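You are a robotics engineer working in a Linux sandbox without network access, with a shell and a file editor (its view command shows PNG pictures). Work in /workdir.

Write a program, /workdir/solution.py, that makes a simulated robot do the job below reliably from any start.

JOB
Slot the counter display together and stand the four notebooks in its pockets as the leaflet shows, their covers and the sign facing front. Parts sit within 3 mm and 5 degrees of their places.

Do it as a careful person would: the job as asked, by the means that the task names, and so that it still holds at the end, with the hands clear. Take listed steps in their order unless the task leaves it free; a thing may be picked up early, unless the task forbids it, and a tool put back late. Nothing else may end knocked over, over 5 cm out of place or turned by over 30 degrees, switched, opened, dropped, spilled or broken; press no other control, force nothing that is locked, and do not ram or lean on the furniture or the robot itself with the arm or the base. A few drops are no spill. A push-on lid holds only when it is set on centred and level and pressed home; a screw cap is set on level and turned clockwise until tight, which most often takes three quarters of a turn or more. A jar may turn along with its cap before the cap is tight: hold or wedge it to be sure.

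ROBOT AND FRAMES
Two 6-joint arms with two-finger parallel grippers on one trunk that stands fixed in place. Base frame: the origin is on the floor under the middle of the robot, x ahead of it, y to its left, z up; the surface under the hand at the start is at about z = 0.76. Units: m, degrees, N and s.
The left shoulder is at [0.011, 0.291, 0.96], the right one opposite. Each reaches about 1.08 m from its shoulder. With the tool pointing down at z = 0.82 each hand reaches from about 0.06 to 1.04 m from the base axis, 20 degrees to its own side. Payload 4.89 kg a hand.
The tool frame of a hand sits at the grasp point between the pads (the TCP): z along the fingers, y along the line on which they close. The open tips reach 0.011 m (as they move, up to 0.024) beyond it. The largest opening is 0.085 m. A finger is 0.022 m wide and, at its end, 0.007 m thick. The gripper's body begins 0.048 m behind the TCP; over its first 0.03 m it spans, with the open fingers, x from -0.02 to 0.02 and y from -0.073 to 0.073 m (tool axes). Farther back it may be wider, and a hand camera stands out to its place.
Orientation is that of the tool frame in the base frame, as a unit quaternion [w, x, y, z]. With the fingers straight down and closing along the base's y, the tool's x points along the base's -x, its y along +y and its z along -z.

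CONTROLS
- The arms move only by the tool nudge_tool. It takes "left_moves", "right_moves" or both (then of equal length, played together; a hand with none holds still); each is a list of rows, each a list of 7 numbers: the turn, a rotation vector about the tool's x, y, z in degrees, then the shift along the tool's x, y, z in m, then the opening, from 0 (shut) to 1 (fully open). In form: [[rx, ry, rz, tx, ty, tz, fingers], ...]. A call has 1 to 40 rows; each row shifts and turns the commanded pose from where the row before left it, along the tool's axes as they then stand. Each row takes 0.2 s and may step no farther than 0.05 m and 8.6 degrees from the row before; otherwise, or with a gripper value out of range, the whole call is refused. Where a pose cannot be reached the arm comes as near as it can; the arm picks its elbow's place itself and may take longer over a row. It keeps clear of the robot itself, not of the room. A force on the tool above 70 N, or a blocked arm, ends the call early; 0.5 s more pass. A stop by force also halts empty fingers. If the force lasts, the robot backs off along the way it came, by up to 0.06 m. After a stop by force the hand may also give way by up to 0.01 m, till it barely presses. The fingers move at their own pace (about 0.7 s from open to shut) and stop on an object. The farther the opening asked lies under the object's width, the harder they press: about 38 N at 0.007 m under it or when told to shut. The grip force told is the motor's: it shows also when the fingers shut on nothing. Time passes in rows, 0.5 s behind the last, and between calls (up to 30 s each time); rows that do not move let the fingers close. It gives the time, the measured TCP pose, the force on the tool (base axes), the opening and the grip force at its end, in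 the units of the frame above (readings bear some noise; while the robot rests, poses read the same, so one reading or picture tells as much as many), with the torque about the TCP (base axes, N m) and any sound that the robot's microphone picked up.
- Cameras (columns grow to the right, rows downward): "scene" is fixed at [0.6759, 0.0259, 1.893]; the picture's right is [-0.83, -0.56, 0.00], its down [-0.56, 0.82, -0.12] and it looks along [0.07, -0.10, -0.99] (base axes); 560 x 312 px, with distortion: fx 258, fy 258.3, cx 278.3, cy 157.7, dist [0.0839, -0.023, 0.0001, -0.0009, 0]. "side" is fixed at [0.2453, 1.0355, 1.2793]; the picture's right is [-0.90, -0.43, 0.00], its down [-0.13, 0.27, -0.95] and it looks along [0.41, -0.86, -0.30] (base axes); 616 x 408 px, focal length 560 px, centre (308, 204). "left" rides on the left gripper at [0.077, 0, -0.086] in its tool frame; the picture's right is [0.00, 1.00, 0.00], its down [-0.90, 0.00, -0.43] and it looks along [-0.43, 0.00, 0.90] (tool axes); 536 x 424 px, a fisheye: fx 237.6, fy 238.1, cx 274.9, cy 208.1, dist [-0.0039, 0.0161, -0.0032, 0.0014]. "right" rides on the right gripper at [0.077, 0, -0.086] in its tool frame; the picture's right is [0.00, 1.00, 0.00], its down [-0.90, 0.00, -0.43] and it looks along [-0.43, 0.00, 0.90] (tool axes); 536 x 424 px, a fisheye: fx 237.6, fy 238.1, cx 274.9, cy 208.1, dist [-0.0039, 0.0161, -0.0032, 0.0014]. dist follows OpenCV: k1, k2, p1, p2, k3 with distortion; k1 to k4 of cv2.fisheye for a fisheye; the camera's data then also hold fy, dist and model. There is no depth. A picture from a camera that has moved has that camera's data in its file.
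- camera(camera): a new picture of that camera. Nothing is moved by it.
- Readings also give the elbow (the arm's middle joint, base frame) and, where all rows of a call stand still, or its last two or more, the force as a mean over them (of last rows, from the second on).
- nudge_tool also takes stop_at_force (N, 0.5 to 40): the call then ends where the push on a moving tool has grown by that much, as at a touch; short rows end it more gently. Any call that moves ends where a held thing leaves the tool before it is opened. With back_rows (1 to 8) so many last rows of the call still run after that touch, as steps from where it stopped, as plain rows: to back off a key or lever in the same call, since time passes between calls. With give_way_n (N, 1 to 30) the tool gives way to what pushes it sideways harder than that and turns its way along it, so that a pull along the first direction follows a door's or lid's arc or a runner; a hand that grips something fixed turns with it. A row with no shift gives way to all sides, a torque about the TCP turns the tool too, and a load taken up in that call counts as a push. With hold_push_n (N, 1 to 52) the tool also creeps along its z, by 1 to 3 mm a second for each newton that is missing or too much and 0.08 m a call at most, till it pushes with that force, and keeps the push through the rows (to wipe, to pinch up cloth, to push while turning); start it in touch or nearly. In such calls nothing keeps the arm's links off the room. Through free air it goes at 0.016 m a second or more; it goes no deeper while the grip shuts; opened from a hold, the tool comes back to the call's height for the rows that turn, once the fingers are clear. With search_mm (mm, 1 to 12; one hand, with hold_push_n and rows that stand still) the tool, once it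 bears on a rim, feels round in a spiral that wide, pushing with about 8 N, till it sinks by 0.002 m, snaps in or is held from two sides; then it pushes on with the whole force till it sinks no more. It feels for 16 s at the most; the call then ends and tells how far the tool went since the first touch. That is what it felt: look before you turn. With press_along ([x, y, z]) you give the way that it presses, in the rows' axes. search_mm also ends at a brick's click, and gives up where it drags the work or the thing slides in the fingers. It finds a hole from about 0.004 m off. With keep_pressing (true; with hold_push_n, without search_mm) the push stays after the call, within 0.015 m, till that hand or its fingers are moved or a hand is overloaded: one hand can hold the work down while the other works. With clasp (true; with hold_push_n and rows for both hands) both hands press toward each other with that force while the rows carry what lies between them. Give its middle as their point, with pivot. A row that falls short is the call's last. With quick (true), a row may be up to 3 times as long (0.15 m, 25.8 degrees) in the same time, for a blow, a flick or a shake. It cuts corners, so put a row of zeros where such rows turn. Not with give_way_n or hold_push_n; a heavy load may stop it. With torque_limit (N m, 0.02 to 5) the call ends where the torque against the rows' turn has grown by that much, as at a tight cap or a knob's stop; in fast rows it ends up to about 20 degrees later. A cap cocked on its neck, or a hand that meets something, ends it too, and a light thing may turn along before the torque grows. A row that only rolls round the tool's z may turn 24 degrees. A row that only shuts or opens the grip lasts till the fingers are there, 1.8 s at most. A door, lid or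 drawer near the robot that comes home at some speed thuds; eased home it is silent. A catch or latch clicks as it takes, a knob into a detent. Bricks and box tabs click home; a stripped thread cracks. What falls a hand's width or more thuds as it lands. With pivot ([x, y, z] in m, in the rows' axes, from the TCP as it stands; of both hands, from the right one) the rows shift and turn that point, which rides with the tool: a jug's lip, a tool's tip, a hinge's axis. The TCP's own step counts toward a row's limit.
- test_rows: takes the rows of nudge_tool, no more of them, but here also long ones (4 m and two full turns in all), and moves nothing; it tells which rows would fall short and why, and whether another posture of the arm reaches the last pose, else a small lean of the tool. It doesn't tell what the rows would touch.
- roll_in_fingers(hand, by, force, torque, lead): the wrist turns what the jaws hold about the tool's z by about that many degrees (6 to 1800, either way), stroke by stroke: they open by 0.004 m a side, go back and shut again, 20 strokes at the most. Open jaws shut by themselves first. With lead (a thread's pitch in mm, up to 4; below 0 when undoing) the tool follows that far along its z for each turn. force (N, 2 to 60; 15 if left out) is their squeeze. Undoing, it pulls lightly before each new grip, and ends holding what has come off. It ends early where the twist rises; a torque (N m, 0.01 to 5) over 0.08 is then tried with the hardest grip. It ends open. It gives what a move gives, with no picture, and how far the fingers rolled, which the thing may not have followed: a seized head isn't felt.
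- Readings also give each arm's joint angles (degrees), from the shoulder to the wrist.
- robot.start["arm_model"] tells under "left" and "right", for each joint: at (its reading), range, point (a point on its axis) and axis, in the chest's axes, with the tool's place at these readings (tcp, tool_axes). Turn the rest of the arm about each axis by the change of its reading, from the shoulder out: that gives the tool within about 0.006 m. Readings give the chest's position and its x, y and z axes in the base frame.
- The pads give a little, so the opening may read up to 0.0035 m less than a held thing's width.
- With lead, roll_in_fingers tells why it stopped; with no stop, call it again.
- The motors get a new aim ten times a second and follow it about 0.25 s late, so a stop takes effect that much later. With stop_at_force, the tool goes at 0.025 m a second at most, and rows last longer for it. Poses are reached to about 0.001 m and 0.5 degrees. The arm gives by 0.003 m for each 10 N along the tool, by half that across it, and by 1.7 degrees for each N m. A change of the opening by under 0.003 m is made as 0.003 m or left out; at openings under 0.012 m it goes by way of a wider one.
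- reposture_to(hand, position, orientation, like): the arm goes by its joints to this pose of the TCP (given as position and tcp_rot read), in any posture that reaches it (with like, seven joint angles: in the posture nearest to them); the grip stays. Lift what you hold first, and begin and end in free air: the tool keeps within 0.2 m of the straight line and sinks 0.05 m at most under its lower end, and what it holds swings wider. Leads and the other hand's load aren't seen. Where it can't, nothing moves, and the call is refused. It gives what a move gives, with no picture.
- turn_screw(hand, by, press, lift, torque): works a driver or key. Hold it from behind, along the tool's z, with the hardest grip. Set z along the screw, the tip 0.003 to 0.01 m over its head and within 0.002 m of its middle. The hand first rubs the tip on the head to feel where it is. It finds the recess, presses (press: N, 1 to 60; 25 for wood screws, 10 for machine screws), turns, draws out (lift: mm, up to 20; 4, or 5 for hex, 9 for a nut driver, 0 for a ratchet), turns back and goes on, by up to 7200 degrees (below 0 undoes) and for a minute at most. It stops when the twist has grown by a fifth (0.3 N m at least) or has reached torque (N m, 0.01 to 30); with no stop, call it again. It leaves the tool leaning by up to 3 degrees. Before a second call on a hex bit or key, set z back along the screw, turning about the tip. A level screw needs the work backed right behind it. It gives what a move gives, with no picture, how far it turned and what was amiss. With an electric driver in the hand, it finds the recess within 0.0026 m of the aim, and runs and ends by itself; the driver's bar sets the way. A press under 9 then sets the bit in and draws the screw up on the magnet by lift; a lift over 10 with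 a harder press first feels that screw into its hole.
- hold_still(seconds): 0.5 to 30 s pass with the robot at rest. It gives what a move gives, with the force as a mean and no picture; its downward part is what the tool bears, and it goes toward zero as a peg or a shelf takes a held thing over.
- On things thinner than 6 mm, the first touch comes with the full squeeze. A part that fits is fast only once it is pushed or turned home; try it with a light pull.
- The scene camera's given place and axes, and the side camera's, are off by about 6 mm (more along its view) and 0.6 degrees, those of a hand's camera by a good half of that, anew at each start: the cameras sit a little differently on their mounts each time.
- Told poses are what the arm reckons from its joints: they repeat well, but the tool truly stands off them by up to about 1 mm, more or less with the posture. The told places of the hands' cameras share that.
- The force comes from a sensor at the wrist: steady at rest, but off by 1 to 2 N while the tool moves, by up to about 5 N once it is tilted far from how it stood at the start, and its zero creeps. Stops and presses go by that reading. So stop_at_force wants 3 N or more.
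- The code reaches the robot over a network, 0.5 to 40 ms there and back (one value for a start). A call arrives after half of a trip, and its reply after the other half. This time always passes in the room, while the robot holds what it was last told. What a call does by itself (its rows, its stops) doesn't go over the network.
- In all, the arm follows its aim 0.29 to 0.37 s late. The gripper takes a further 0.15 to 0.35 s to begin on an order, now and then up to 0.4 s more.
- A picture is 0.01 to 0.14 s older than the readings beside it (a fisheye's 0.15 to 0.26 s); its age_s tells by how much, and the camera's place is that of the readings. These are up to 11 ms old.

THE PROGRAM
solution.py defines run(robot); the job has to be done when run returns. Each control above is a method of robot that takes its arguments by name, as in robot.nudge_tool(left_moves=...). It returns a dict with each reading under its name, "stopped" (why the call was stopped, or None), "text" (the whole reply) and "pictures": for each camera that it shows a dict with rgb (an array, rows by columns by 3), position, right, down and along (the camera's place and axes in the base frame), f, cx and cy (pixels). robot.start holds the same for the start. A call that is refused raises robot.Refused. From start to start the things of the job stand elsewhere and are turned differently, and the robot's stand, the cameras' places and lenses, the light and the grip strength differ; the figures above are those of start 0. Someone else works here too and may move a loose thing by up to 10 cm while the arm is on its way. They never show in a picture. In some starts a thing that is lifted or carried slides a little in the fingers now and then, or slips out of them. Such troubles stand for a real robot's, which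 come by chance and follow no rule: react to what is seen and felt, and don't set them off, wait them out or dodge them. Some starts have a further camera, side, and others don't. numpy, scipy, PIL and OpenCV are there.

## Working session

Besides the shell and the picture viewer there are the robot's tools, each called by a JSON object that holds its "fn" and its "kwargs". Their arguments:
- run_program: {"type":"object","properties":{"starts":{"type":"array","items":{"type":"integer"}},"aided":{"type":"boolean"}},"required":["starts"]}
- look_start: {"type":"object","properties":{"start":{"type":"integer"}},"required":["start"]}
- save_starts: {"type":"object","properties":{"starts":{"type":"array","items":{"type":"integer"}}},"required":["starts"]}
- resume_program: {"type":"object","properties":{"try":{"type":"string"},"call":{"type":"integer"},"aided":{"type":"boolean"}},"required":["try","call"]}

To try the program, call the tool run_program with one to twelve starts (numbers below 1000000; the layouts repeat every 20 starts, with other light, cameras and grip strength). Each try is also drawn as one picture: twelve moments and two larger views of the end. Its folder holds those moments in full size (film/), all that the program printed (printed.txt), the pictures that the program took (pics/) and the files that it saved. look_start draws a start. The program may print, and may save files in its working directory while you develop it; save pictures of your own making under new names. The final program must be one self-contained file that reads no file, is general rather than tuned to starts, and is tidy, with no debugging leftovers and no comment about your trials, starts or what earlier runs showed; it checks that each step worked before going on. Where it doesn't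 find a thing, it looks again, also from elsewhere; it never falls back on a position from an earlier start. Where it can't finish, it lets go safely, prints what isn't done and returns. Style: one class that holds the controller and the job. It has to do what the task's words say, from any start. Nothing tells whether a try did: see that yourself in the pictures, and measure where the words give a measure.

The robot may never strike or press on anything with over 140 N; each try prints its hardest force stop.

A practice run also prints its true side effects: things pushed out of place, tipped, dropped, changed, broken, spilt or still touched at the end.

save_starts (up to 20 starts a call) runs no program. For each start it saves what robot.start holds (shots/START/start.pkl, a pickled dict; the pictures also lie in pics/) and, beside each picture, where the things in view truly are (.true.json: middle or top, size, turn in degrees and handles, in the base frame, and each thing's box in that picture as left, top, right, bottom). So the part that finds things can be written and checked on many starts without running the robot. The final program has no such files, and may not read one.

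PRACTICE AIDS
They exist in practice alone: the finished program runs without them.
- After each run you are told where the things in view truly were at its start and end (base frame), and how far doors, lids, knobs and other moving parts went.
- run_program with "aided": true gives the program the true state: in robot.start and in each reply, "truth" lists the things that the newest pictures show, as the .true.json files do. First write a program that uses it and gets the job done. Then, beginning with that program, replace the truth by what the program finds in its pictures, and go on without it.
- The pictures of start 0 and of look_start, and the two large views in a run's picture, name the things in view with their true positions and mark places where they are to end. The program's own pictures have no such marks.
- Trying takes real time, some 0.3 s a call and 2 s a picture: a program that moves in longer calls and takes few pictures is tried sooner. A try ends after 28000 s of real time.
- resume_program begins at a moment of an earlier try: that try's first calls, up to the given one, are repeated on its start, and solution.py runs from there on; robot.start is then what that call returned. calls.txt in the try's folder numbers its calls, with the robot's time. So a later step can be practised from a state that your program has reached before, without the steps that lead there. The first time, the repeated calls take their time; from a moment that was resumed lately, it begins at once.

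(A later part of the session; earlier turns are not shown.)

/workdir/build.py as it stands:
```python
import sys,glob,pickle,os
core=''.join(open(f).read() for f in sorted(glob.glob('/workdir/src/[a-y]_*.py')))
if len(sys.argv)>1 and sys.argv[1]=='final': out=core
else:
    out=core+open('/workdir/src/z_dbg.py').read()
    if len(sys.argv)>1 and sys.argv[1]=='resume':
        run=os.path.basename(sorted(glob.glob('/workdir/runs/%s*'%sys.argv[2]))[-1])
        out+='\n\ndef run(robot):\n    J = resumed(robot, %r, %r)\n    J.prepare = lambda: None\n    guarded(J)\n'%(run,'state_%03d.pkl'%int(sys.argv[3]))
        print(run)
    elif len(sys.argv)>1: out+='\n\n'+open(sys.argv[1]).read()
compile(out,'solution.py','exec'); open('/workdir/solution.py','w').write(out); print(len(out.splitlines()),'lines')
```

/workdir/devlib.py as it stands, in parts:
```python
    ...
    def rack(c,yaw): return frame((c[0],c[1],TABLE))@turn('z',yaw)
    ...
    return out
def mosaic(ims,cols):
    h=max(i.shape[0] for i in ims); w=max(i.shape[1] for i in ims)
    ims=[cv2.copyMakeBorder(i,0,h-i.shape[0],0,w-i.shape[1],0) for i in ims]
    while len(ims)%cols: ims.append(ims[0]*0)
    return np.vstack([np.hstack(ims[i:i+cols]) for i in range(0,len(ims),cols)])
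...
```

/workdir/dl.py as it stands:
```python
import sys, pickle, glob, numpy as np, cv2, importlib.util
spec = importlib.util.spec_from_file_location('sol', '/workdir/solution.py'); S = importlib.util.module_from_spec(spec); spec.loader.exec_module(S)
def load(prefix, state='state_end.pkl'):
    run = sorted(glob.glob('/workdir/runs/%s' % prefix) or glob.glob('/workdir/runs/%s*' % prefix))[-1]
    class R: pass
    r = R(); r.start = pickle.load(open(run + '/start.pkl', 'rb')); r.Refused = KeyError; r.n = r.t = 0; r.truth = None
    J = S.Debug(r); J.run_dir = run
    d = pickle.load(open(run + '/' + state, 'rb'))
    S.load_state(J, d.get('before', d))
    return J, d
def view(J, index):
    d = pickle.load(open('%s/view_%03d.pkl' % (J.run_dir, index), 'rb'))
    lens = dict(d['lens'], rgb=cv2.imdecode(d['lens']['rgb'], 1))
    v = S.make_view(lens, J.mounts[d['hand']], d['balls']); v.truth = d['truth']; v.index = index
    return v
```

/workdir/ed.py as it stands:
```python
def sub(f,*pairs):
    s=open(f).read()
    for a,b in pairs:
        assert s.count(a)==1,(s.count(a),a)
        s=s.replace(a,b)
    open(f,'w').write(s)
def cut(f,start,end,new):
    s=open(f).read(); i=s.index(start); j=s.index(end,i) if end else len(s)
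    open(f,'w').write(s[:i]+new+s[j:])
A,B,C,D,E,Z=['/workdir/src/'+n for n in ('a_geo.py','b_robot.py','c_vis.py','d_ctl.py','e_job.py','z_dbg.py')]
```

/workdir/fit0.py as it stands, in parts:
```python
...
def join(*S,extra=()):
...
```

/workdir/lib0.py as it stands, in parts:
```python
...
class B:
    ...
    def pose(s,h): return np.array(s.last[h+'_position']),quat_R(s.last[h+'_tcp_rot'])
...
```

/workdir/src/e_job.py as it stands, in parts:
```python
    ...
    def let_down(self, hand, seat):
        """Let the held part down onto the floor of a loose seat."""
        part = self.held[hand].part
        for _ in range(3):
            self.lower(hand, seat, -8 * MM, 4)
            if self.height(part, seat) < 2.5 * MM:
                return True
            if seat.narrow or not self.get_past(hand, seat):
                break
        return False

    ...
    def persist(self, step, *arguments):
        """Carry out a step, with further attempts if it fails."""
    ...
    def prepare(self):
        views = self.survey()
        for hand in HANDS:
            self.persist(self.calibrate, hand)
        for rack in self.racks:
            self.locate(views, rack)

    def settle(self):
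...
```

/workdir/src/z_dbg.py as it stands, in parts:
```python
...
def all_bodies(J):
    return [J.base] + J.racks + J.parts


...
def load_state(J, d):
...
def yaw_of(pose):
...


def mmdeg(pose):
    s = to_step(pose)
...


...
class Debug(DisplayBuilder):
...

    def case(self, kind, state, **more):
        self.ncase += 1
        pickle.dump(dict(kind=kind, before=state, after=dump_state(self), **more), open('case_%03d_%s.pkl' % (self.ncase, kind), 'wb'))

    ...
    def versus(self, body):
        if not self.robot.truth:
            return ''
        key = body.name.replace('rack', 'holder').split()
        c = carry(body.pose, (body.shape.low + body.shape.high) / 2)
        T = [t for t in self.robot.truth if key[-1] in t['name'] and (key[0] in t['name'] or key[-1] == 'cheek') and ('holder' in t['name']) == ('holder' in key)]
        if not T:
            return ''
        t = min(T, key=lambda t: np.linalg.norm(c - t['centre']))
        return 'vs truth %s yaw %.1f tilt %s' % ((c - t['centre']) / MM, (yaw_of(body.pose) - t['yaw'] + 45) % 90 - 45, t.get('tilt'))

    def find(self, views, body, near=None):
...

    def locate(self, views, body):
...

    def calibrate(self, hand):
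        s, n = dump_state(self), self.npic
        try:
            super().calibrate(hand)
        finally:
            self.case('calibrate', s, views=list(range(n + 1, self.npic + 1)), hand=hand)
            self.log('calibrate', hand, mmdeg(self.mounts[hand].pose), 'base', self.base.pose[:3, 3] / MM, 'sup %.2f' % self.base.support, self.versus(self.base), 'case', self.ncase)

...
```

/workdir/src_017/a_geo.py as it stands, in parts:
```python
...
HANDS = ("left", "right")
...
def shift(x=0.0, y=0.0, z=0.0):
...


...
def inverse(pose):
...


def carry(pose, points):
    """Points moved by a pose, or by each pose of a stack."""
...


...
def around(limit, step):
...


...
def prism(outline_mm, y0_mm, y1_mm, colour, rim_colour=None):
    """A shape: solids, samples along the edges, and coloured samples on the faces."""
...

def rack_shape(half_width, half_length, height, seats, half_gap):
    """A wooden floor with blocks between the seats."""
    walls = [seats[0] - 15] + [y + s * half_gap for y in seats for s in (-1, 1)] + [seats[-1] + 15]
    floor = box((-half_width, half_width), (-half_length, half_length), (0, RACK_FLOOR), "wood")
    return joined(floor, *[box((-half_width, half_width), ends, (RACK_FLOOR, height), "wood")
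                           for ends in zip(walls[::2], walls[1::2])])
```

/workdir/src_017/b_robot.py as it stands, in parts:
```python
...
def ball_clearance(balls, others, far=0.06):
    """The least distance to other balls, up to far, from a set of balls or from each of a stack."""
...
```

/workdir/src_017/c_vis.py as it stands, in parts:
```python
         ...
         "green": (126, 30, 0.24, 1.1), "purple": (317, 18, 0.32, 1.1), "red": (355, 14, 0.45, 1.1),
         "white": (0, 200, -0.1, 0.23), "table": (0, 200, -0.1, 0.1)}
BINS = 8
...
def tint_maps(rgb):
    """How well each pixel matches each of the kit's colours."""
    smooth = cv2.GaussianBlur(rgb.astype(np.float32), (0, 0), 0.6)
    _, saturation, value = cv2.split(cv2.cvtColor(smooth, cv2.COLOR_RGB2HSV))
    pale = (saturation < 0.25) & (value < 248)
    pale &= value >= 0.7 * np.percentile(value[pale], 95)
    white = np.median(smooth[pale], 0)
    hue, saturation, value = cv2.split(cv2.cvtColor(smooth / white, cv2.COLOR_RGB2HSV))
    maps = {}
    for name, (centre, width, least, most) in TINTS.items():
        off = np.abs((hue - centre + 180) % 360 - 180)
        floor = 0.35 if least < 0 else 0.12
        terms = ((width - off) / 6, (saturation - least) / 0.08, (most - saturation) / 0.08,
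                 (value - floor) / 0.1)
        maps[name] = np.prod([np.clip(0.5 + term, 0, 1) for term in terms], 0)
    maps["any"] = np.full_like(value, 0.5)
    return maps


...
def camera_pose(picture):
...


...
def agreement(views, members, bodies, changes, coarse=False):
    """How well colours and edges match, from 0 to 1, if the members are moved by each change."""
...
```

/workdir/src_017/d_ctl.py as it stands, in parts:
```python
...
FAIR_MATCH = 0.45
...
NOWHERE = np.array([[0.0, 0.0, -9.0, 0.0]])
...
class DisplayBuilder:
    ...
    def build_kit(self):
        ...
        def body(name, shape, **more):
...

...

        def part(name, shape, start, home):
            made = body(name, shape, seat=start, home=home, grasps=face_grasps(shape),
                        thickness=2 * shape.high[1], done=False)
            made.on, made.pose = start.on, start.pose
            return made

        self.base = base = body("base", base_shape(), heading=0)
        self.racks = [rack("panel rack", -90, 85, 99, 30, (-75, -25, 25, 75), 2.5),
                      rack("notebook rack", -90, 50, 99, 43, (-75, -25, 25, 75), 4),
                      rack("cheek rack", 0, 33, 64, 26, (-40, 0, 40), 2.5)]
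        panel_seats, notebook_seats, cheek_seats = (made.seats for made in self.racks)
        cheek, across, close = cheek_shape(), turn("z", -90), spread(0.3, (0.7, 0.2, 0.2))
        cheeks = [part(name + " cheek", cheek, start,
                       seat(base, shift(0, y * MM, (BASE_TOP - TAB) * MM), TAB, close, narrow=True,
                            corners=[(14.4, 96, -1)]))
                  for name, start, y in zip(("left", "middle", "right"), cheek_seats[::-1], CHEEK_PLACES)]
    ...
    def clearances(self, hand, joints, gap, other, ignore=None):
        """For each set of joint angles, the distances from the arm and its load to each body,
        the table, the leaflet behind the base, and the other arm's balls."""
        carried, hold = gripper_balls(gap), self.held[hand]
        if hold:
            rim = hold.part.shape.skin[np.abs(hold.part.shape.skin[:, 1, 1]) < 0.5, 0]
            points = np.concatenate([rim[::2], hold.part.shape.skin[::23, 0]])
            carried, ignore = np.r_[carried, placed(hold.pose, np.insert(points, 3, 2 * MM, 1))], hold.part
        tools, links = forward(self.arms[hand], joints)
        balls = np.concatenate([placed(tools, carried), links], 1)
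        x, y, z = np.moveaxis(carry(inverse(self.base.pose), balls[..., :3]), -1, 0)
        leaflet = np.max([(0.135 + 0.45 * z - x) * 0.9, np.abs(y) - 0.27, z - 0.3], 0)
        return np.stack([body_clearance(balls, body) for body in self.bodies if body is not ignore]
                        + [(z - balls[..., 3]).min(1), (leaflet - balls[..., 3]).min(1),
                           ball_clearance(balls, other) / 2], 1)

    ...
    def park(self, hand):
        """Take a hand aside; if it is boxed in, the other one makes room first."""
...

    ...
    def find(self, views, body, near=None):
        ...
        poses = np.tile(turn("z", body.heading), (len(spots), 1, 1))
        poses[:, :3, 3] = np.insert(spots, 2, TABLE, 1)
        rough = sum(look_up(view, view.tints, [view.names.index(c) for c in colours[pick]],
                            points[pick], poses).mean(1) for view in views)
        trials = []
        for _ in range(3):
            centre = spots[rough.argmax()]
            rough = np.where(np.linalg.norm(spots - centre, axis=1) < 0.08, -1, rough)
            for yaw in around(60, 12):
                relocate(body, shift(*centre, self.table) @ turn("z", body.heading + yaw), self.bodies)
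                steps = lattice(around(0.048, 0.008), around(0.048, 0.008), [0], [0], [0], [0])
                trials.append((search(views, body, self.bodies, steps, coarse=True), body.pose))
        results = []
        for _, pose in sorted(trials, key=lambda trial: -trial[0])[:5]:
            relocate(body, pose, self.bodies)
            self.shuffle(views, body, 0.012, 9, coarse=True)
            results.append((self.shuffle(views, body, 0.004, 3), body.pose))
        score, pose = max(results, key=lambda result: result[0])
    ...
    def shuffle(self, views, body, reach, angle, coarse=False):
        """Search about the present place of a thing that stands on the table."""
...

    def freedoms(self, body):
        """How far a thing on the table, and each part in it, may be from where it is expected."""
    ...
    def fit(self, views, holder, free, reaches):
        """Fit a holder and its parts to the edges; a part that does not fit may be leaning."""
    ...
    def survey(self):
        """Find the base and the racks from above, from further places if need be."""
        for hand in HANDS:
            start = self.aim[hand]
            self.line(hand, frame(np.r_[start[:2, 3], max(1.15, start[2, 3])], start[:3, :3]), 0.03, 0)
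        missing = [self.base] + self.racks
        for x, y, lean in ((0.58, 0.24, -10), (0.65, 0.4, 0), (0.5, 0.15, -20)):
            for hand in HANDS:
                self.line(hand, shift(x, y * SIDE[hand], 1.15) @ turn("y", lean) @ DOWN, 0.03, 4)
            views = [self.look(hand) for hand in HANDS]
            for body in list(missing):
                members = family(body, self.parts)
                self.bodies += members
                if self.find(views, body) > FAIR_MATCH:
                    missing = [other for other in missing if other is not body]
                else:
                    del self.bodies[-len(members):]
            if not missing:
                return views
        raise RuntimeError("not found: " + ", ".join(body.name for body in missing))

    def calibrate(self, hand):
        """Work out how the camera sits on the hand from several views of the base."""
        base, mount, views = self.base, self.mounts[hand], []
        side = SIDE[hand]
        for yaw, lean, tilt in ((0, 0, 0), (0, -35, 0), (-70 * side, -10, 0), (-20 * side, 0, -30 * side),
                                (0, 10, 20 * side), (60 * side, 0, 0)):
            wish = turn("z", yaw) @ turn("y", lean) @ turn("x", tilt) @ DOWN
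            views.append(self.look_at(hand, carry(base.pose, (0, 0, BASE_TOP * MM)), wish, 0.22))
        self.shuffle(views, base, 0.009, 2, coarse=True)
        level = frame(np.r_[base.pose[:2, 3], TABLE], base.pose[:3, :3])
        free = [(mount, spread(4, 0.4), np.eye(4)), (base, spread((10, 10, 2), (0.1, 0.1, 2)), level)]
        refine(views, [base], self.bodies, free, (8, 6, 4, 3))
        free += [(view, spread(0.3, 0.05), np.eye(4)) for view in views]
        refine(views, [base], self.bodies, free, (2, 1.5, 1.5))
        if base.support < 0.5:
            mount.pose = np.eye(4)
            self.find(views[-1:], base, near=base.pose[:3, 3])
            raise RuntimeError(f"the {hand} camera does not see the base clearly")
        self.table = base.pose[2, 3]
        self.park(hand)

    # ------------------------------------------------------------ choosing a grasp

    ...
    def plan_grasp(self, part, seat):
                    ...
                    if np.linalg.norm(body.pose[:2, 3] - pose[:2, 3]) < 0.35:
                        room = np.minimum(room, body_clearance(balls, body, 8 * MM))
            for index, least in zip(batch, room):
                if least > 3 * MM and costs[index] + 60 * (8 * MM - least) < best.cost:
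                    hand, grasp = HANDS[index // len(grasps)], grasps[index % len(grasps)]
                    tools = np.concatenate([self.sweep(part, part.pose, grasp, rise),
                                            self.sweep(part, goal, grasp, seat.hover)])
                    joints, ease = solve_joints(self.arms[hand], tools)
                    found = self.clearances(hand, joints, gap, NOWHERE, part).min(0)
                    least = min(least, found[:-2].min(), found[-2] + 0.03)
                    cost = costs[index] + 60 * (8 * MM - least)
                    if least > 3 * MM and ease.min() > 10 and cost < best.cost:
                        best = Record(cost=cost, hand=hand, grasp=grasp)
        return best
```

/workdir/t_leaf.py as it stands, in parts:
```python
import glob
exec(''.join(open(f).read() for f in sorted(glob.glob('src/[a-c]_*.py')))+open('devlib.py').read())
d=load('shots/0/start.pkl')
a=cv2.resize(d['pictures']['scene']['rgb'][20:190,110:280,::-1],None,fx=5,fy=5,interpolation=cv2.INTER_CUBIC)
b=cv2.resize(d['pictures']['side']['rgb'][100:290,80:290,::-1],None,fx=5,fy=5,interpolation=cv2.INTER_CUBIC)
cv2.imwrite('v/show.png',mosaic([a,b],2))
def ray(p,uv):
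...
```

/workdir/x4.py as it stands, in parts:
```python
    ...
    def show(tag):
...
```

```bash
cd /workdir && rm -rf src_020 && cp -r src src_020 && python3 - <<'EOF'
from ed import *
sub(A,('''def rack_shape(''','''def leaflet_shape():
    """The leaning leaflet on its foot; only its face is looked for."""
    shape = prism([(0, 0), (200, 0), (156, 266), (152, 268), (0, 4)], -210, 210, "cream")
    face = np.array([-0.866, 0.0, 0.5])
    shape.edges = shape.edges[(shape.edges[:, 2:] @ face).max(1) > 0.99]
    on_face = np.nonzero(shape.skin[:, 1] @ face > 0.99)[0][::3]
    shape.skin, shape.colours = shape.skin[on_face], shape.colours[on_face]
    return shape


def rack_shape('''))
sub(C,('''"white": (0, 200, -0.1, 0.23), "table": (0, 200, -0.1, 0.1)}''','''"white": (0, 200, -0.1, 0.23)}'''),
('''    maps["any"] =''','''    red, _, blue = cv2.split(cv2.GaussianBlur(smooth / white, (0, 0), 1.3))
    maps["cream"] = maps["white"] * np.clip(((red - blue) / (value + 0.01) - 0.015) / 0.02, 0, 1)
    maps["any"] ='''))
sub(D,('''        self.racks = [rack("panel''','''        self.leaflet = body("leaflet", leaflet_shape(), heading=0)
        self.racks = [rack("panel'''),
('''        the table, the leaflet behind the base, and the other arm's balls."""''','''        the table, and the other arm's balls."""'''),
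('''        x, y, z = np.moveaxis(carry(inverse(self.base.pose), balls[..., :3]), -1, 0)
        leaflet = np.max([(0.135 + 0.45 * z - x) * 0.9, np.abs(y) - 0.27, z - 0.3], 0)
''',''),
('''[(z - balls[..., 3]).min(1), (leaflet - balls[..., 3]).min(1),
                           ball_clearance(balls, other) / 2], 1)''','''[(balls[..., 2] - balls[..., 3]).min(1) - self.table, ball_clearance(balls, other) / 2], 1)'''),
('''                    found = self.clearances(hand, joints, gap, NOWHERE, part).min(0)
                    least = min(least, found[:-2].min(), found[-2] + 0.03)
''','''                    least = min(least, self.clearances(hand, joints, gap, NOWHERE, part).min())
'''),
('missing = [self.base] + self.racks','missing = [self.base] + self.racks + [self.leaflet]'))
sub(Z,('return [J.base] + J.racks + J.parts','return [J.base] + J.racks + J.parts + [J.leaflet]'))
EOF
grep -n '"table"' src/*.py; python3 build.py
cat > t_leaf2.py <<'EOF'
from dl import *
import os,time
exec(open('devlib.py').read().split('def mosaic')[1].join(['def mosaic','']))
ims=[];seen=set()
for run in sorted(glob.glob('runs/0[12]*'))[::-1]:
    k=run.split('_')[1]
    cs=sorted(glob.glob(run+'/case_*_calibrate.pkl'))
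    if k in seen or len(cs)<2: continue
    seen.add(k)
    J,d=load(os.path.basename(run),os.path.basename(cs[0]))
    V=[view(J,1),view(J,2)]; L=J.leaflet; J.bodies.append(L); t=time.time()
    sc=J.find(V,L); a=S.agreement(V,[L],J.bodies,S.STILL)[:,0]; p0=L.pose.copy(); t=time.time()-t
    d2=pickle.load(open(cs[-1],'rb')); S.load_state(J,d2['after']); J.bodies.append(L)
    W=[view(J,i) for i in d['views']+d2['views']]
    J.shuffle(W+V,L,0.012,3,True); J.shuffle(W+V,L,0.003,0.9); J.fit(W+V,L,J.freedoms(L),(3,2,1.5,1.5))
    print(k,'%.2f'%sc,a,'rel',(L.pose-J.base.pose)[:3,3]*1000,'yaw %.1f'%S.yaw_of(L.pose),'moved',S.mmdeg(S.inverse(p0)@L.pose),'sup %.2f'%L.support,S.agreement(W,[L],J.bodies,S.STILL)[:,0],'%.1fs'%t,flush=True)
    p=J.robot.start['pictures']['scene']; im=p['rgb'][...,::-1].copy()
    K=np.array([[p['f'],0,p['cx']],[0,p.get('fy',p['f']),p['cy']],[0,0,1]])
    uv=cv2.projectPoints(S.carry(S.inverse(S.camera_pose(p))@L.pose,L.shape.edges[::3,0]),np.zeros(3),np.zeros(3),K,np.array(p.get('dist',[0]*5),float))[0][:,0]
    for u,v in uv: cv2.circle(im,(int(u),int(v)),0,(0,0,255))
    ims.append(cv2.resize(im,(520,300)))
cv2.imwrite('v/show.png',mosaic(ims,4))
EOF
python3 t_leaf2.py
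```

```text
1865 lines
start9 0.72 [0.83 0.61] rel [223.26  43.63   2.48] yaw -7.8 moved [4.59 2.42 1.01] [-0.03 -0.07 -0.78] sup 0.86 [0.75 0.83] 0.8s
start14 0.72 [0.8  0.64] rel [192.84  37.26   2.62] yaw 0.4 moved [ 1.76 -0.32  1.02] [ 0.07 -0.05  0.39] sup 0.87 [0.72 0.78] 0.7s
start7 0.72 [0.81 0.64] rel [ 171.49 -121.85    1.95] yaw 5.3 moved [-0.42 -0.4   0.93] [-0.03 -0.05  0.28] sup 0.94 [0.72 0.83] 0.7s
start6 0.70 [0.78 0.63] rel [146.77 -17.82   1.76] yaw -6.6 moved [-5.23 -0.41 -0.28] [-0.16 -0.09  0.4 ] sup 0.74 [0.71 0.73] 0.7s
start4 0.55 [0.74 0.36] rel [223.57  -0.86   0.5 ] yaw 5.8 moved [ 0.42  8.18 -0.84] [0.01 0.02 0.83] sup 0.33 [0.66 0.36] 0.7s
start19 0.68 [0.79 0.56] rel [180.84  67.63   3.07] yaw -9.0 moved [0.48 2.87 0.91] [-0.   -0.07  0.01] sup 0.84 [0.72 0.82] 0.7s
start18 0.69 [0.8  0.57] rel [ 190.85 -112.13    1.18] yaw 20.4 moved [ 2.98 -0.86  0.74] [ 0.02 -0.06  0.39] sup 0.87 [0.73 0.74] 0.7s
start17 0.71 [0.78 0.64] rel [154.38  -0.41   2.33] yaw 10.7 moved [-2.25  2.47  1.  ] [-0.02 -0.14  0.75] sup 0.76 [0.71 0.71] 0.8s
start16 0.62 [0.75 0.49] rel [189.22  57.43   1.53] yaw -0.8 moved [-1.16 -5.91 -0.37] [ 0.08 -0.02  2.16] sup 0.38 [0.6  0.35] 0.7s
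start15 0.69 [0.77 0.6 ] rel [165.8  -95.89   1.22] yaw -16.2 moved [ 4.91 -1.24 -0.58] [-0.05  0.03 -0.25] sup 0.75 [0.73 0.8 ] 0.8s
start13 0.70 [0.81 0.58] rel [209.13 -50.39   1.75] yaw -15.8 moved [-0.03 -1.05  0.23] [ 0.02  0.   -0.85] sup 0.79 [0.74 0.77] 0.8s
start10 0.70 [0.79 0.6 ] rel [157.   -25.11   2.06] yaw 8.0 moved [-0.64  3.8   0.67] [-0.03 -0.03  0.01] sup 0.78 [0.72 0.73] 0.8s
start3 0.72 [0.8  0.65] rel [216.07 -68.93   1.26] yaw 4.3 moved [-6.86 -0.97  0.48] [0.03 0.   1.3 ] sup 0.94 [0.75 0.86] 0.8s
start12 0.70 [0.79 0.62] rel [ 121.14 -100.1     1.92] yaw -9.1 moved [-0.3  -1.73  0.54] [-0.01 -0.05  0.91] sup 0.89 [0.71 0.82] 0.8s
start11 0.66 [0.73 0.58] rel [219.56  23.93   1.79] yaw -16.2 moved [4.4  7.4  0.44] [-0.05 -0.03 -1.19] sup 0.92 [0.73 0.82] 0.8s
start1 0.65 [0.76 0.54] rel [165.91   5.43   2.15] yaw -2.4 moved [-0.13  2.19  0.24] [-0.15 -0.13  0.61] sup 0.89 [0.71 0.81] 0.8s
start8 0.63 [0.86 0.41] rel [-426.36  642.21    0.01] yaw -0.3 moved [-0.04 16.39 -1.59] [ 0.  -0.   2.7] sup 0.37 [0.   0.09] 0.5s
start5 0.76 [0.82 0.68] rel [223.67  20.9    1.41] yaw -10.7 moved [0.83 0.38 0.56] [ 0.04 -0.09 -0.66] sup 0.93 [0.76 0.83] 0.7s
start2 0.63 [0.72 0.55] rel [ 147.91 -180.59    2.  ] yaw 7.9 moved [-3.73  3.73  0.11] [-0.03 -0.01 -0.12] sup 0.90 [0.74 0.81] 0.8s
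start0 0.63 [0.71 0.54] rel [152.58  18.26   2.27] yaw -7.0 moved [  1.31 -10.17   0.48] [-0.07 -0.07  3.04] sup 0.86 [0.71 0.81] 0.7s
```

View /workdir/v/show.png

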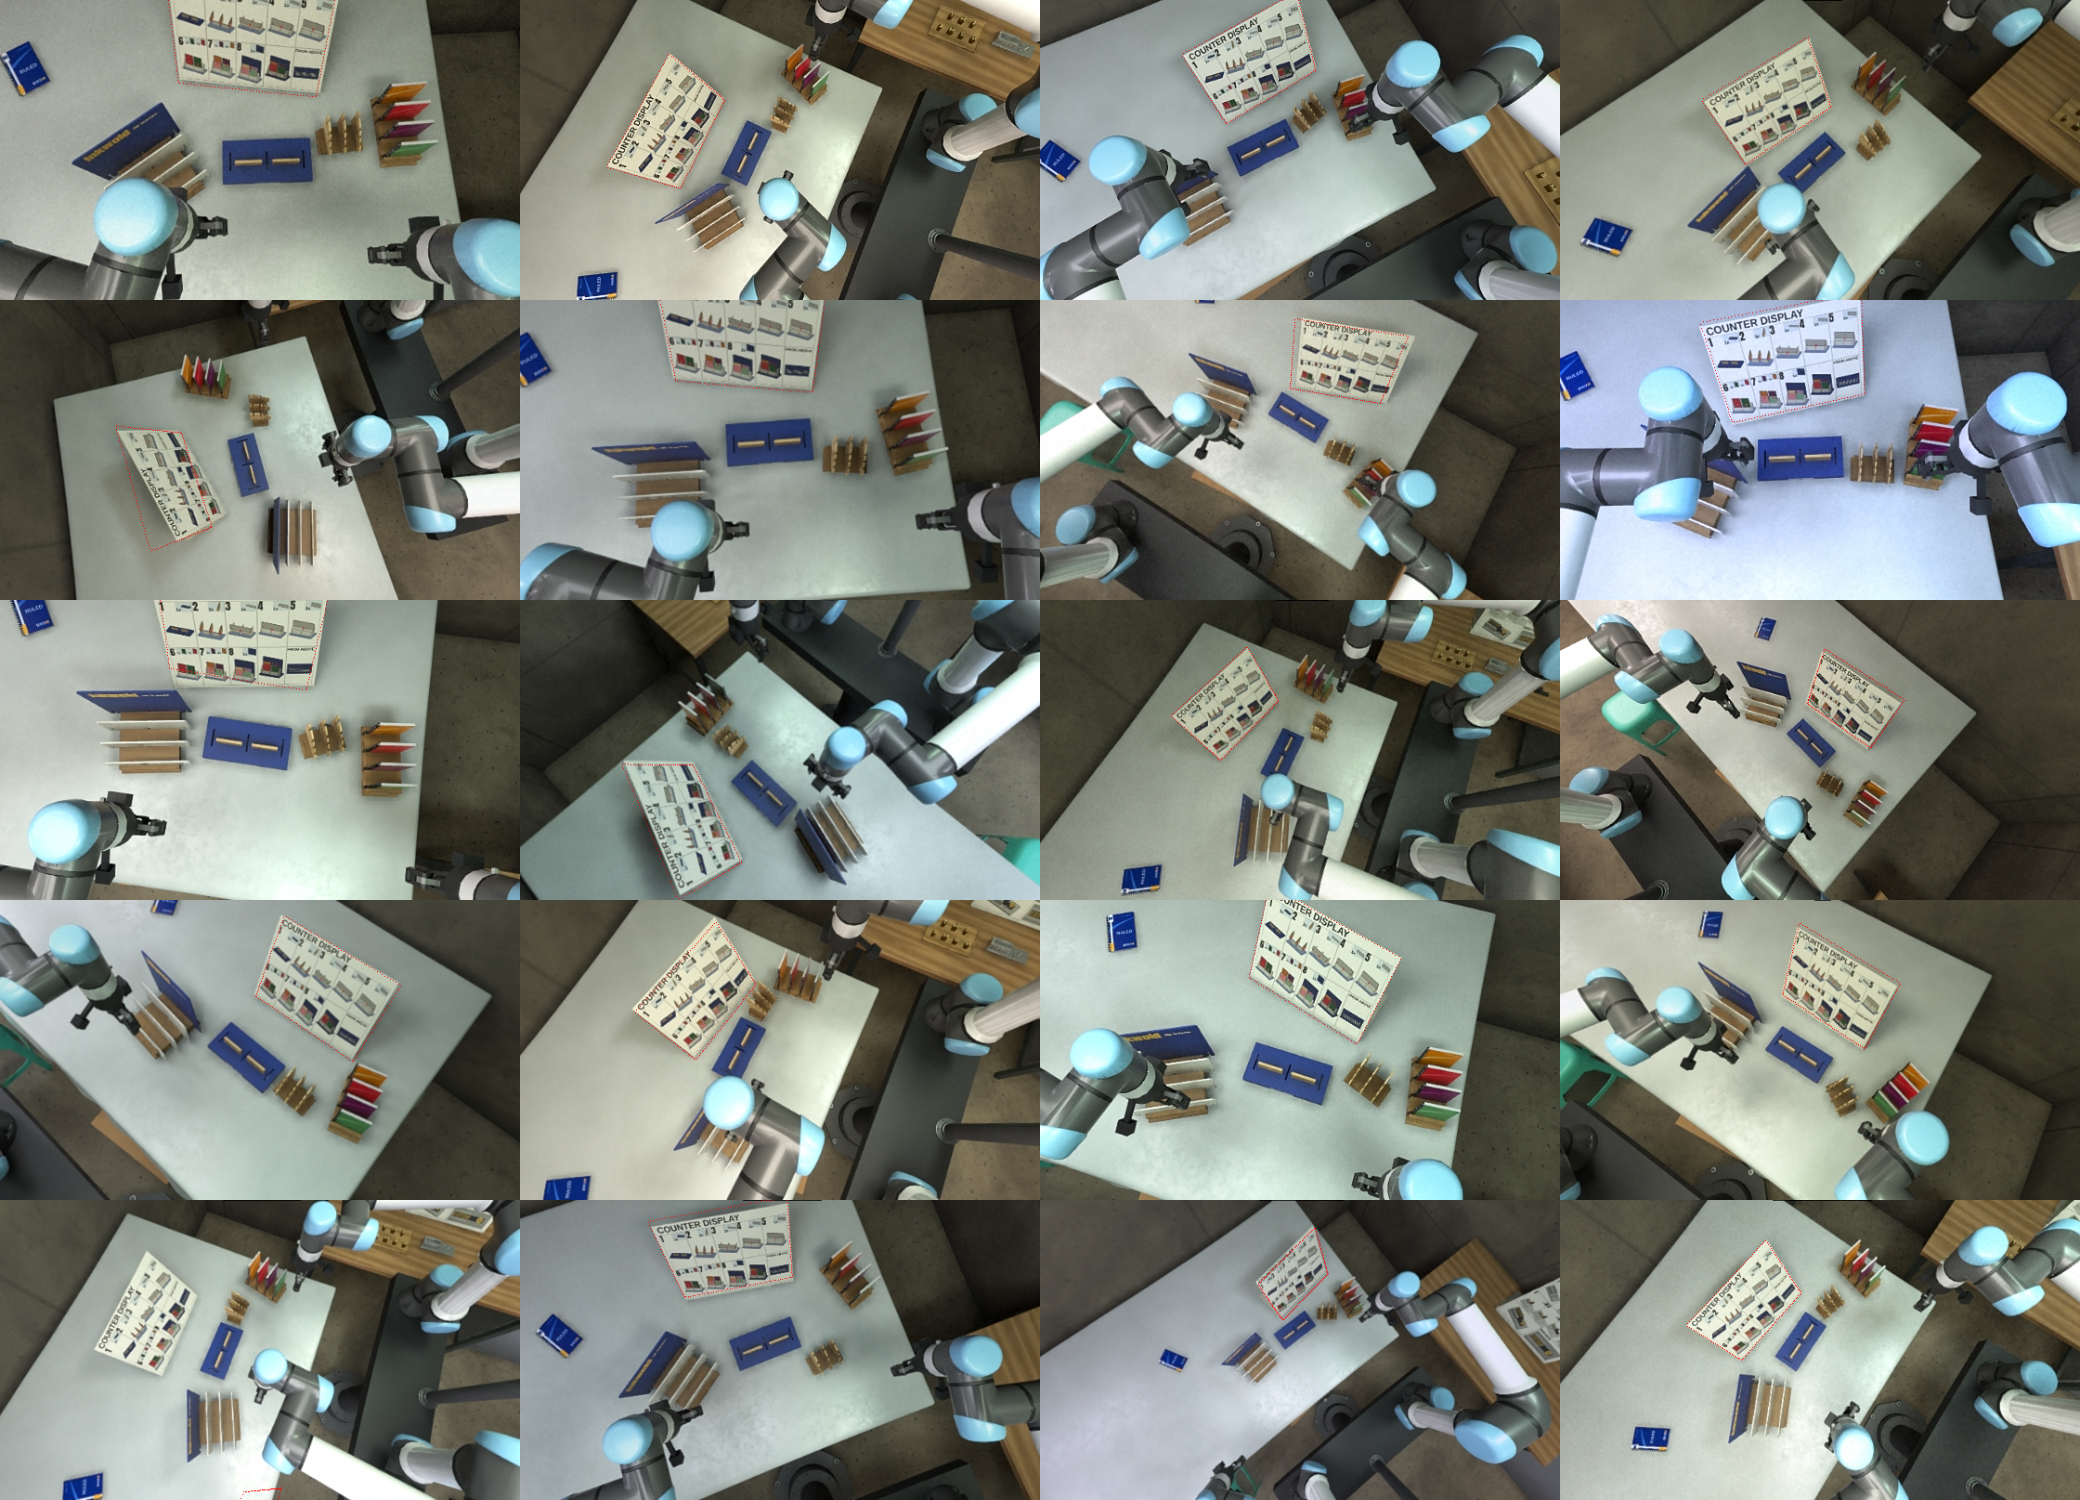

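```bash
cd /workdir && python3 - <<'EOF'
from ed import *
sub(A,('[(0, 0), (200, 0), (156, 266), (152, 268), (0, 4)]','[(0, 0), (200, 0), (156, 268), (152, 270), (0, 6)]'))
sub(D,('''            for yaw in around(60, 12):
''','''            for yaw in around(60, 12) if body is not self.leaflet else around(32, 4):
'''),
('''                if self.find(views, body) > FAIR_MATCH:
''','''                behind = carry(self.base.pose, (0.2, 0, 0)) if body is self.leaflet else None
                if self.find(views, body, behind) > FAIR_MATCH:
'''),
('''        self.table = base.pose[2, 3]
        self.park(hand)
''','''        self.table = base.pose[2, 3]
        self.locate(views, self.leaflet)
        self.park(hand)
'''))
EOF
python3 build.py
sed -i 's/sc=J.find(V,L)/sc=J.find(V,L,S.carry(J.base.pose,(0.2,0,0)))/; s/J.shuffle(W+V,L,0.012,3,True).*$/sc2=[J.locate(W[:6],L),J.locate(W[6:],L)]/; s/print(k,/print(k,sc2,/' t_leaf2.py
sed -i 's/^    def case(self, kind, state, \*\*more):/    def case(self, kind, state, **more):\n        if hasattr(self, "run_dir"):\n            return/' src/z_dbg.py; python3 build.py; rm -f case_*.pkl; python3 t_leaf2.py
```

```text
1867 lines
1869 lines
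start9 [True, True] 0.73 [0.83 0.63] rel [223.43  43.63  -0.18] yaw -7.8 moved [ 7.64  2.33 -1.65] [ 0.02  0.01 -0.81] sup 0.94 [0.75 0.79] 1.0s
start14 [True, True] 0.73 [0.8  0.65] rel [193.2   38.85  -0.21] yaw 0.3 moved [ 5.12  2.61 -1.82] [-0.05 -0.01  0.3 ] sup 0.92 [0.73 0.74] 1.0s
start7 [True, True] 0.70 [0.8  0.59] rel [ 171.23 -121.96   -0.29] yaw 5.3 moved [-1.02  1.46 -1.31] [-0.04  0.01  0.29] sup 0.93 [0.73 0.82] 1.0s
start6 [True, True] 0.70 [0.78 0.61] rel [146.04 -18.39  -0.44] yaw -6.5 moved [-3.92 -1.84 -2.48] [-0.1  -0.01  0.46] sup 0.90 [0.71 0.67] 1.0s
start4 [False, True] 0.55 [0.74 0.35] rel [172.54  53.3   -0.36] yaw 17.2 moved [-43.03  66.49  -1.69] [-0.04  0.   12.23] sup 0.53 [0.66 0.48] 1.0s
start19 [True, True] 0.70 [0.79 0.59] rel [181.32  68.11   0.23] yaw -8.9 moved [ 4.01  3.21 -1.93] [ 0.08 -0.03  0.1 ] sup 0.93 [0.72 0.81] 1.0s
start18 [True, True] 0.71 [0.81 0.61] rel [ 190.67 -112.14   -0.25] yaw 20.4 moved [ 3.95 -0.96 -0.69] [-0.01 -0.03  0.36] sup 0.86 [0.73 0.75] 0.8s
start17 [True, True] 0.70 [0.78 0.63] rel [154.14   0.06  -0.2 ] yaw 10.8 moved [-1.38  1.57 -1.53] [-0.08 -0.04  0.79] sup 0.86 [0.71 0.66] 1.1s
start16 [True, True] 0.62 [0.74 0.47] rel [165.09  33.78  -1.08] yaw 8.8 moved [-23.56 -24.44  -2.97] [0.02 0.03 9.84] sup 0.88 [0.64 0.66] 1.0s
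start15 [True, True] 0.54 [0.75 0.33] rel [164.15 -96.45  -0.08] yaw -16.4 moved [-102.42   -6.81   -1.88] [-0.04 -0.04 10.61] sup 0.90 [0.74 0.75] 1.0s
start13 [True, True] 0.70 [0.81 0.57] rel [207.98 -53.56  -0.7 ] yaw -15.9 moved [ 0.21 -3.27 -2.23] [-0.04  0.01 -0.9 ] sup 0.93 [0.75 0.75] 1.1s
start10 [True, True] 0.69 [0.79 0.58] rel [156.57 -25.16  -0.43] yaw 8.0 moved [-2.57 -1.15 -1.82] [-0.07  0.01  1.96] sup 0.91 [0.72 0.69] 1.0s
start3 [True, True] 0.74 [0.8  0.67] rel [215.52 -69.14  -0.  ] yaw 4.2 moved [-5.51  0.22 -0.78] [-0.01  0.    1.24] sup 0.94 [0.75 0.86] 1.0s
start12 [True, True] 0.71 [0.79 0.62] rel [ 121.23 -100.1    -0.26] yaw -9.1 moved [ 2.34  0.43 -1.63] [-0.04  0.01 -0.11] sup 0.92 [0.71 0.82] 1.1s
start11 [True, True] 0.65 [0.73 0.56] rel [218.52  23.43   0.05] yaw -16.3 moved [-0.55  3.87 -1.3 ] [-0.  -0.   0.7] sup 0.93 [0.73 0.79] 1.0s
start1 [True, True] 0.65 [0.76 0.53] rel [165.75   3.91  -0.1 ] yaw -2.3 moved [-0.09  3.65 -2.01] [-0.03 -0.01 -0.29] sup 0.91 [0.71 0.79] 1.0s
start8 [True, True] 0.67 [0.74 0.61] rel [218.71  -4.12  -0.53] yaw 1.4 moved [11.04 -4.92 -2.13] [-0.06  0.02  0.38] sup 0.94 [0.73 0.8 ] 1.0s
start5 [True, True] 0.75 [0.82 0.67] rel [223.03  20.43   0.17] yaw -10.7 moved [ 1.89  0.26 -0.68] [ 0.02 -0.05 -0.69] sup 0.90 [0.75 0.83] 0.9s
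start2 [True, True] 0.63 [0.71 0.54] rel [ 147.95 -180.53   -0.22] yaw 7.9 moved [-2.7   3.16 -2.12] [ 0.02  0.01 -0.13] sup 0.83 [0.74 0.8 ] 1.0s
start0 [True, True] 0.62 [0.72 0.47] rel [152.9   18.     0.36] yaw -7.0 moved [-2.6  -5.03 -1.43] [ 0.06 -0.03  1.04] sup 0.90 [0.71 0.81] 0.9s
```

```bash
cd /workdir && python3 - <<'EOF'
from ed import *
sub(D,('''        for _ in range(3):
            centre = spots[rough.argmax()]
''','''        count, yaws = (10, around(28, 4)) if body is self.leaflet else (3, around(60, 12))
        for _ in range(count):
            centre = spots[rough.argmax()]
'''),('''            for yaw in around(60, 12) if body is not self.leaflet else around(32, 4):
''','''            for yaw in yaws:
'''))
EOF
python3 build.py; python3 t_leaf2.py
```

```text
1870 lines
start9 [True, True] 0.73 [0.83 0.63] rel [223.43  43.63  -0.18] yaw -7.8 moved [ 7.64  2.33 -1.65] [ 0.02  0.01 -0.81] sup 0.94 [0.75 0.79] 2.3s
start14 [True, True] 0.73 [0.8  0.65] rel [193.2   38.85  -0.21] yaw 0.3 moved [ 5.12  2.61 -1.82] [-0.05 -0.01  0.3 ] sup 0.92 [0.73 0.74] 2.4s
start7 [True, True] 0.70 [0.8  0.59] rel [ 171.23 -121.96   -0.29] yaw 5.3 moved [-1.02  1.46 -1.31] [-0.04  0.01  0.29] sup 0.93 [0.73 0.82] 2.5s
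start6 [True, True] 0.68 [0.83 0.54] rel [146.04 -18.39  -0.44] yaw -6.5 moved [-199.67   -5.77   -2.48] [-0.1  -0.01 -0.54] sup 0.90 [0.71 0.67] 2.4s
start4 [True, True] 0.64 [0.76 0.53] rel [201.08 -35.88  -0.67] yaw 17.7 moved [-1.04 -1.9  -2.  ] [ 0.14  0.01 -0.29] sup 0.78 [0.67 0.7 ] 2.5s
start19 [True, True] 0.70 [0.79 0.59] rel [181.32  68.11   0.23] yaw -8.9 moved [ 4.01  3.21 -1.93] [ 0.08 -0.03  0.1 ] sup 0.93 [0.72 0.81] 2.4s
start18 [True, True] 0.71 [0.81 0.61] rel [ 190.66 -112.14   -0.25] yaw 20.4 moved [ 3.12 -0.74 -0.69] [-0.01 -0.03  0.36] sup 0.86 [0.73 0.75] 2.5s
start17 [True, True] 0.70 [0.78 0.63] rel [154.14   0.06  -0.2 ] yaw 10.8 moved [-1.38  1.57 -1.53] [-0.08 -0.04  0.79] sup 0.86 [0.71 0.66] 2.6s
start16 [True, True] 0.62 [0.74 0.47] rel [165.09  33.78  -1.08] yaw 8.8 moved [-23.56 -24.44  -2.97] [0.02 0.03 9.84] sup 0.88 [0.64 0.66] 2.4s
start15 [True, True] 0.69 [0.77 0.6 ] rel [164.15 -96.45  -0.08] yaw -16.4 moved [ 3.87 -2.5  -1.88] [-0.04 -0.04 -0.39] sup 0.90 [0.74 0.75] 2.5s
start13 [True, True] 0.70 [0.81 0.57] rel [207.98 -53.56  -0.7 ] yaw -15.9 moved [ 0.21 -3.27 -2.23] [-0.04  0.01 -0.9 ] sup 0.93 [0.75 0.75] 2.6s
start10 [True, True] 0.69 [0.79 0.58] rel [156.57 -25.16  -0.43] yaw 8.0 moved [-2.57 -1.15 -1.82] [-0.07  0.01  1.96] sup 0.91 [0.72 0.69] 2.3s
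start3 [True, True] 0.74 [0.8  0.67] rel [215.52 -69.14  -0.  ] yaw 4.2 moved [-5.51  0.22 -0.78] [-0.01  0.    1.24] sup 0.94 [0.75 0.86] 2.4s
start12 [True, True] 0.70 [0.79 0.61] rel [ 121.23 -100.1    -0.25] yaw -9.1 moved [ 2.8  -0.04 -1.63] [-0.04  0.01 -0.11] sup 0.92 [0.71 0.82] 2.3s
start11 [True, True] 0.65 [0.73 0.56] rel [218.52  23.43   0.05] yaw -16.3 moved [-0.55  3.87 -1.3 ] [-0.  -0.   0.7] sup 0.93 [0.73 0.79] 2.7s
start1 [True, True] 0.65 [0.76 0.53] rel [165.75   3.91  -0.1 ] yaw -2.3 moved [-0.09  3.65 -2.01] [-0.03 -0.01 -0.29] sup 0.91 [0.71 0.79] 2.8s
start8 [True, True] 0.67 [0.74 0.61] rel [218.71  -4.12  -0.53] yaw 1.4 moved [11.04 -4.92 -2.13] [-0.06  0.02  0.38] sup 0.94 [0.73 0.8 ] 2.5s
start5 [True, True] 0.75 [0.82 0.67] rel [223.03  20.43   0.17] yaw -10.7 moved [ 1.89  0.26 -0.68] [ 0.02 -0.05 -0.69] sup 0.90 [0.75 0.83] 2.8s
start2 [True, True] 0.63 [0.71 0.54] rel [ 147.95 -180.53   -0.22] yaw 7.9 moved [-2.7   3.16 -2.12] [ 0.02  0.01 -0.13] sup 0.83 [0.74 0.8 ] 3.0s
start0 [True, True] 0.62 [0.72 0.47] rel [152.9   18.     0.36] yaw -7.0 moved [-2.6  -5.03 -1.43] [ 0.06 -0.03  1.04] sup 0.90 [0.71 0.81] 2.7s
```

```bash
cd /workdir && python3 - <<'EOF'
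from ed import *
sub(D,('''                behind = carry(self.base.pose, (0.2, 0, 0)) if body is self.leaflet else None
                if self.find(views, body, behind) > FAIR_MATCH:
''','''                if self.find(views, body) > FAIR_MATCH:
'''),(' + self.racks + [self.leaflet]',' + self.racks'),
('''        self.locate(views, self.leaflet)
        self.park(hand)
''','''        self.park(hand)
        return views
'''))
sub(E,('''        views = self.survey()
        for hand in HANDS:
            self.persist(self.calibrate, hand)
        for rack in self.racks:
            self.locate(views, rack)
''','''        """Find all things; till the leaflet is found, the room close behind the base is kept clear."""
        overviews = self.survey()
        self.leaflet.pose = self.base.pose @ shift(0.12)
        self.bodies.append(self.leaflet)
        left, right = (self.persist(self.calibrate, hand) for hand in HANDS)
        for rack in self.racks:
            self.locate(overviews, rack)
        self.find(overviews + left[1:3] + right[1:3], self.leaflet, carry(self.base.pose, (0.2, 0, 0)))
        self.locate(left + right, self.leaflet)
'''))
sub(Z,('            super().calibrate(hand)\n','            return super().calibrate(hand)\n'))
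s=open('t_leaf2.py').read()
i=s.index('    sc=J.find'); j=s.index('    print(k')
s=s[:i]+'''    d2=pickle.load(open(cs[-1],'rb')); S.load_state(J,d2['after']); J.bodies.append(L)
    W=[view(J,i) for i in d['views']+d2['views']]; U=V+W[1:3]+W[7:9]
    sc=J.find(U,L,S.carry(J.base.pose,(0.2,0,0))); a=S.agreement(U,[L],J.bodies,S.STILL)[:,0]; p0=L.pose.copy(); t=time.time()-t
    sc2=J.locate(W,L)
'''+s[j:]
open('t_leaf2.py','w').write(s)
EOF
python3 build.py; python3 t_leaf2.py
```

```text
1873 lines
start9 True 0.77 [0.77 0.77] rel [223.18  43.66   0.64] yaw -7.8 moved [-0.96 -0.18  0.64] [-0.04 -0.05  0.22] sup 0.88 [0.75 0.83] 8.9s
start14 True 0.76 [0.75 0.78] rel [192.77  37.65   0.77] yaw 0.3 moved [-0.64 -1.59  0.77] [ 0.   -0.03  0.27] sup 0.86 [0.72 0.79] 8.4s
start7 True 0.80 [0.76 0.83] rel [ 171.45 -121.86    0.07] yaw 5.3 moved [ 0.21 -0.73  0.07] [-0.05 -0.02  0.29] sup 0.93 [0.73 0.83] 8.9s
start6 True 0.74 [0.76 0.71] rel [146.65 -18.21  -0.06] yaw -6.5 moved [-0.18 -1.32 -0.06] [-0.06 -0.05  0.49] sup 0.73 [0.71 0.74] 8.8s
start4 True 0.72 [0.74 0.69] rel [197.8  -28.86   0.24] yaw 17.2 moved [-0.22  0.06  0.24] [-0.13 -0.15  0.24] sup 0.84 [0.7  0.72] 7.7s
start19 True 0.78 [0.78 0.79] rel [180.79  68.     1.19] yaw -9.0 moved [-1.6   0.82  1.19] [-0.06 -0.05 -0.04] sup 0.82 [0.72 0.82] 7.7s
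start18 True 0.76 [0.78 0.74] rel [ 190.78 -112.16   -0.7 ] yaw 20.4 moved [ 1.12 -1.01 -0.7 ] [ 0.03 -0.04  0.41] sup 0.86 [0.73 0.75] 7.9s
start17 True 0.76 [0.76 0.75] rel [154.45   0.27   0.4 ] yaw 10.5 moved [-0.48  1.83  0.4 ] [-0.15 -0.11 -0.45] sup 0.82 [0.71 0.73] 8.0s
start16 True 0.75 [0.72 0.77] rel [165.6   33.64  -0.12] yaw 8.9 moved [ 0.07 -0.05 -0.12] [-0.05 -0.03 -0.12] sup 0.75 [0.64 0.75] 7.5s
start15 True 0.78 [0.77 0.8 ] rel [164.47 -96.46   0.2 ] yaw -16.3 moved [ 0.01 -0.92  0.2 ] [-0.05 -0.1  -0.3 ] sup 0.79 [0.74 0.78] 7.1s
start13 True 0.79 [0.77 0.81] rel [208.44 -53.53  -0.34] yaw -15.9 moved [-0.36 -3.01 -0.34] [-0.02  0.06  0.13] sup 0.78 [0.75 0.78] 7.3s
start10 True 0.74 [0.77 0.71] rel [156.98 -25.11   0.24] yaw 8.0 moved [-0.06 -0.66  0.24] [-0.04 -0.    0.01] sup 0.76 [0.72 0.73] 6.8s
start3 True 0.81 [0.77 0.85] rel [215.92 -68.91  -0.6 ] yaw 4.3 moved [ 0.28  0.05 -0.6 ] [0.01 0.03 0.28] sup 0.94 [0.75 0.86] 6.8s
start12 True 0.79 [0.75 0.82] rel [ 121.12 -100.03   -0.02] yaw -9.1 moved [ 0.22  0.44 -0.02] [-0.05  0.   -0.11] sup 0.91 [0.71 0.82] 7.0s
start11 True 0.77 [0.75 0.78] rel [219.47  24.16  -0.03] yaw -16.2 moved [-0.18  1.43 -0.03] [-0.08 -0.01 -0.24] sup 0.90 [0.73 0.82] 7.2s
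start1 True 0.77 [0.74 0.79] rel [165.74   5.61   0.36] yaw -2.4 moved [-0.52  1.76  0.36] [-0.14 -0.09 -0.38] sup 0.86 [0.71 0.8 ] 6.7s
start8 True 0.79 [0.76 0.81] rel [218.78  -4.11   0.53] yaw 1.1 moved [-0.71  1.18  0.53] [-0.06 -0.04  0.13] sup 0.88 [0.73 0.85] 7.2s
start5 True 0.79 [0.77 0.79] rel [223.61  21.42  -0.41] yaw -10.7 moved [ 0.68  0.87 -0.41] [-0.02 -0.07  0.26] sup 0.91 [0.75 0.83] 7.6s
start2 True 0.75 [0.74 0.76] rel [ 147.86 -180.58    0.09] yaw 7.9 moved [-0.33  0.47  0.09] [-0.03  0.01 -0.11] sup 0.90 [0.74 0.81] 7.3s
start0 True 0.76 [0.73 0.79] rel [152.49  18.32   0.38] yaw -7.0 moved [-0.19 -0.16  0.38] [-0.07 -0.05  0.03] sup 0.86 [0.71 0.82] 7.3s
```

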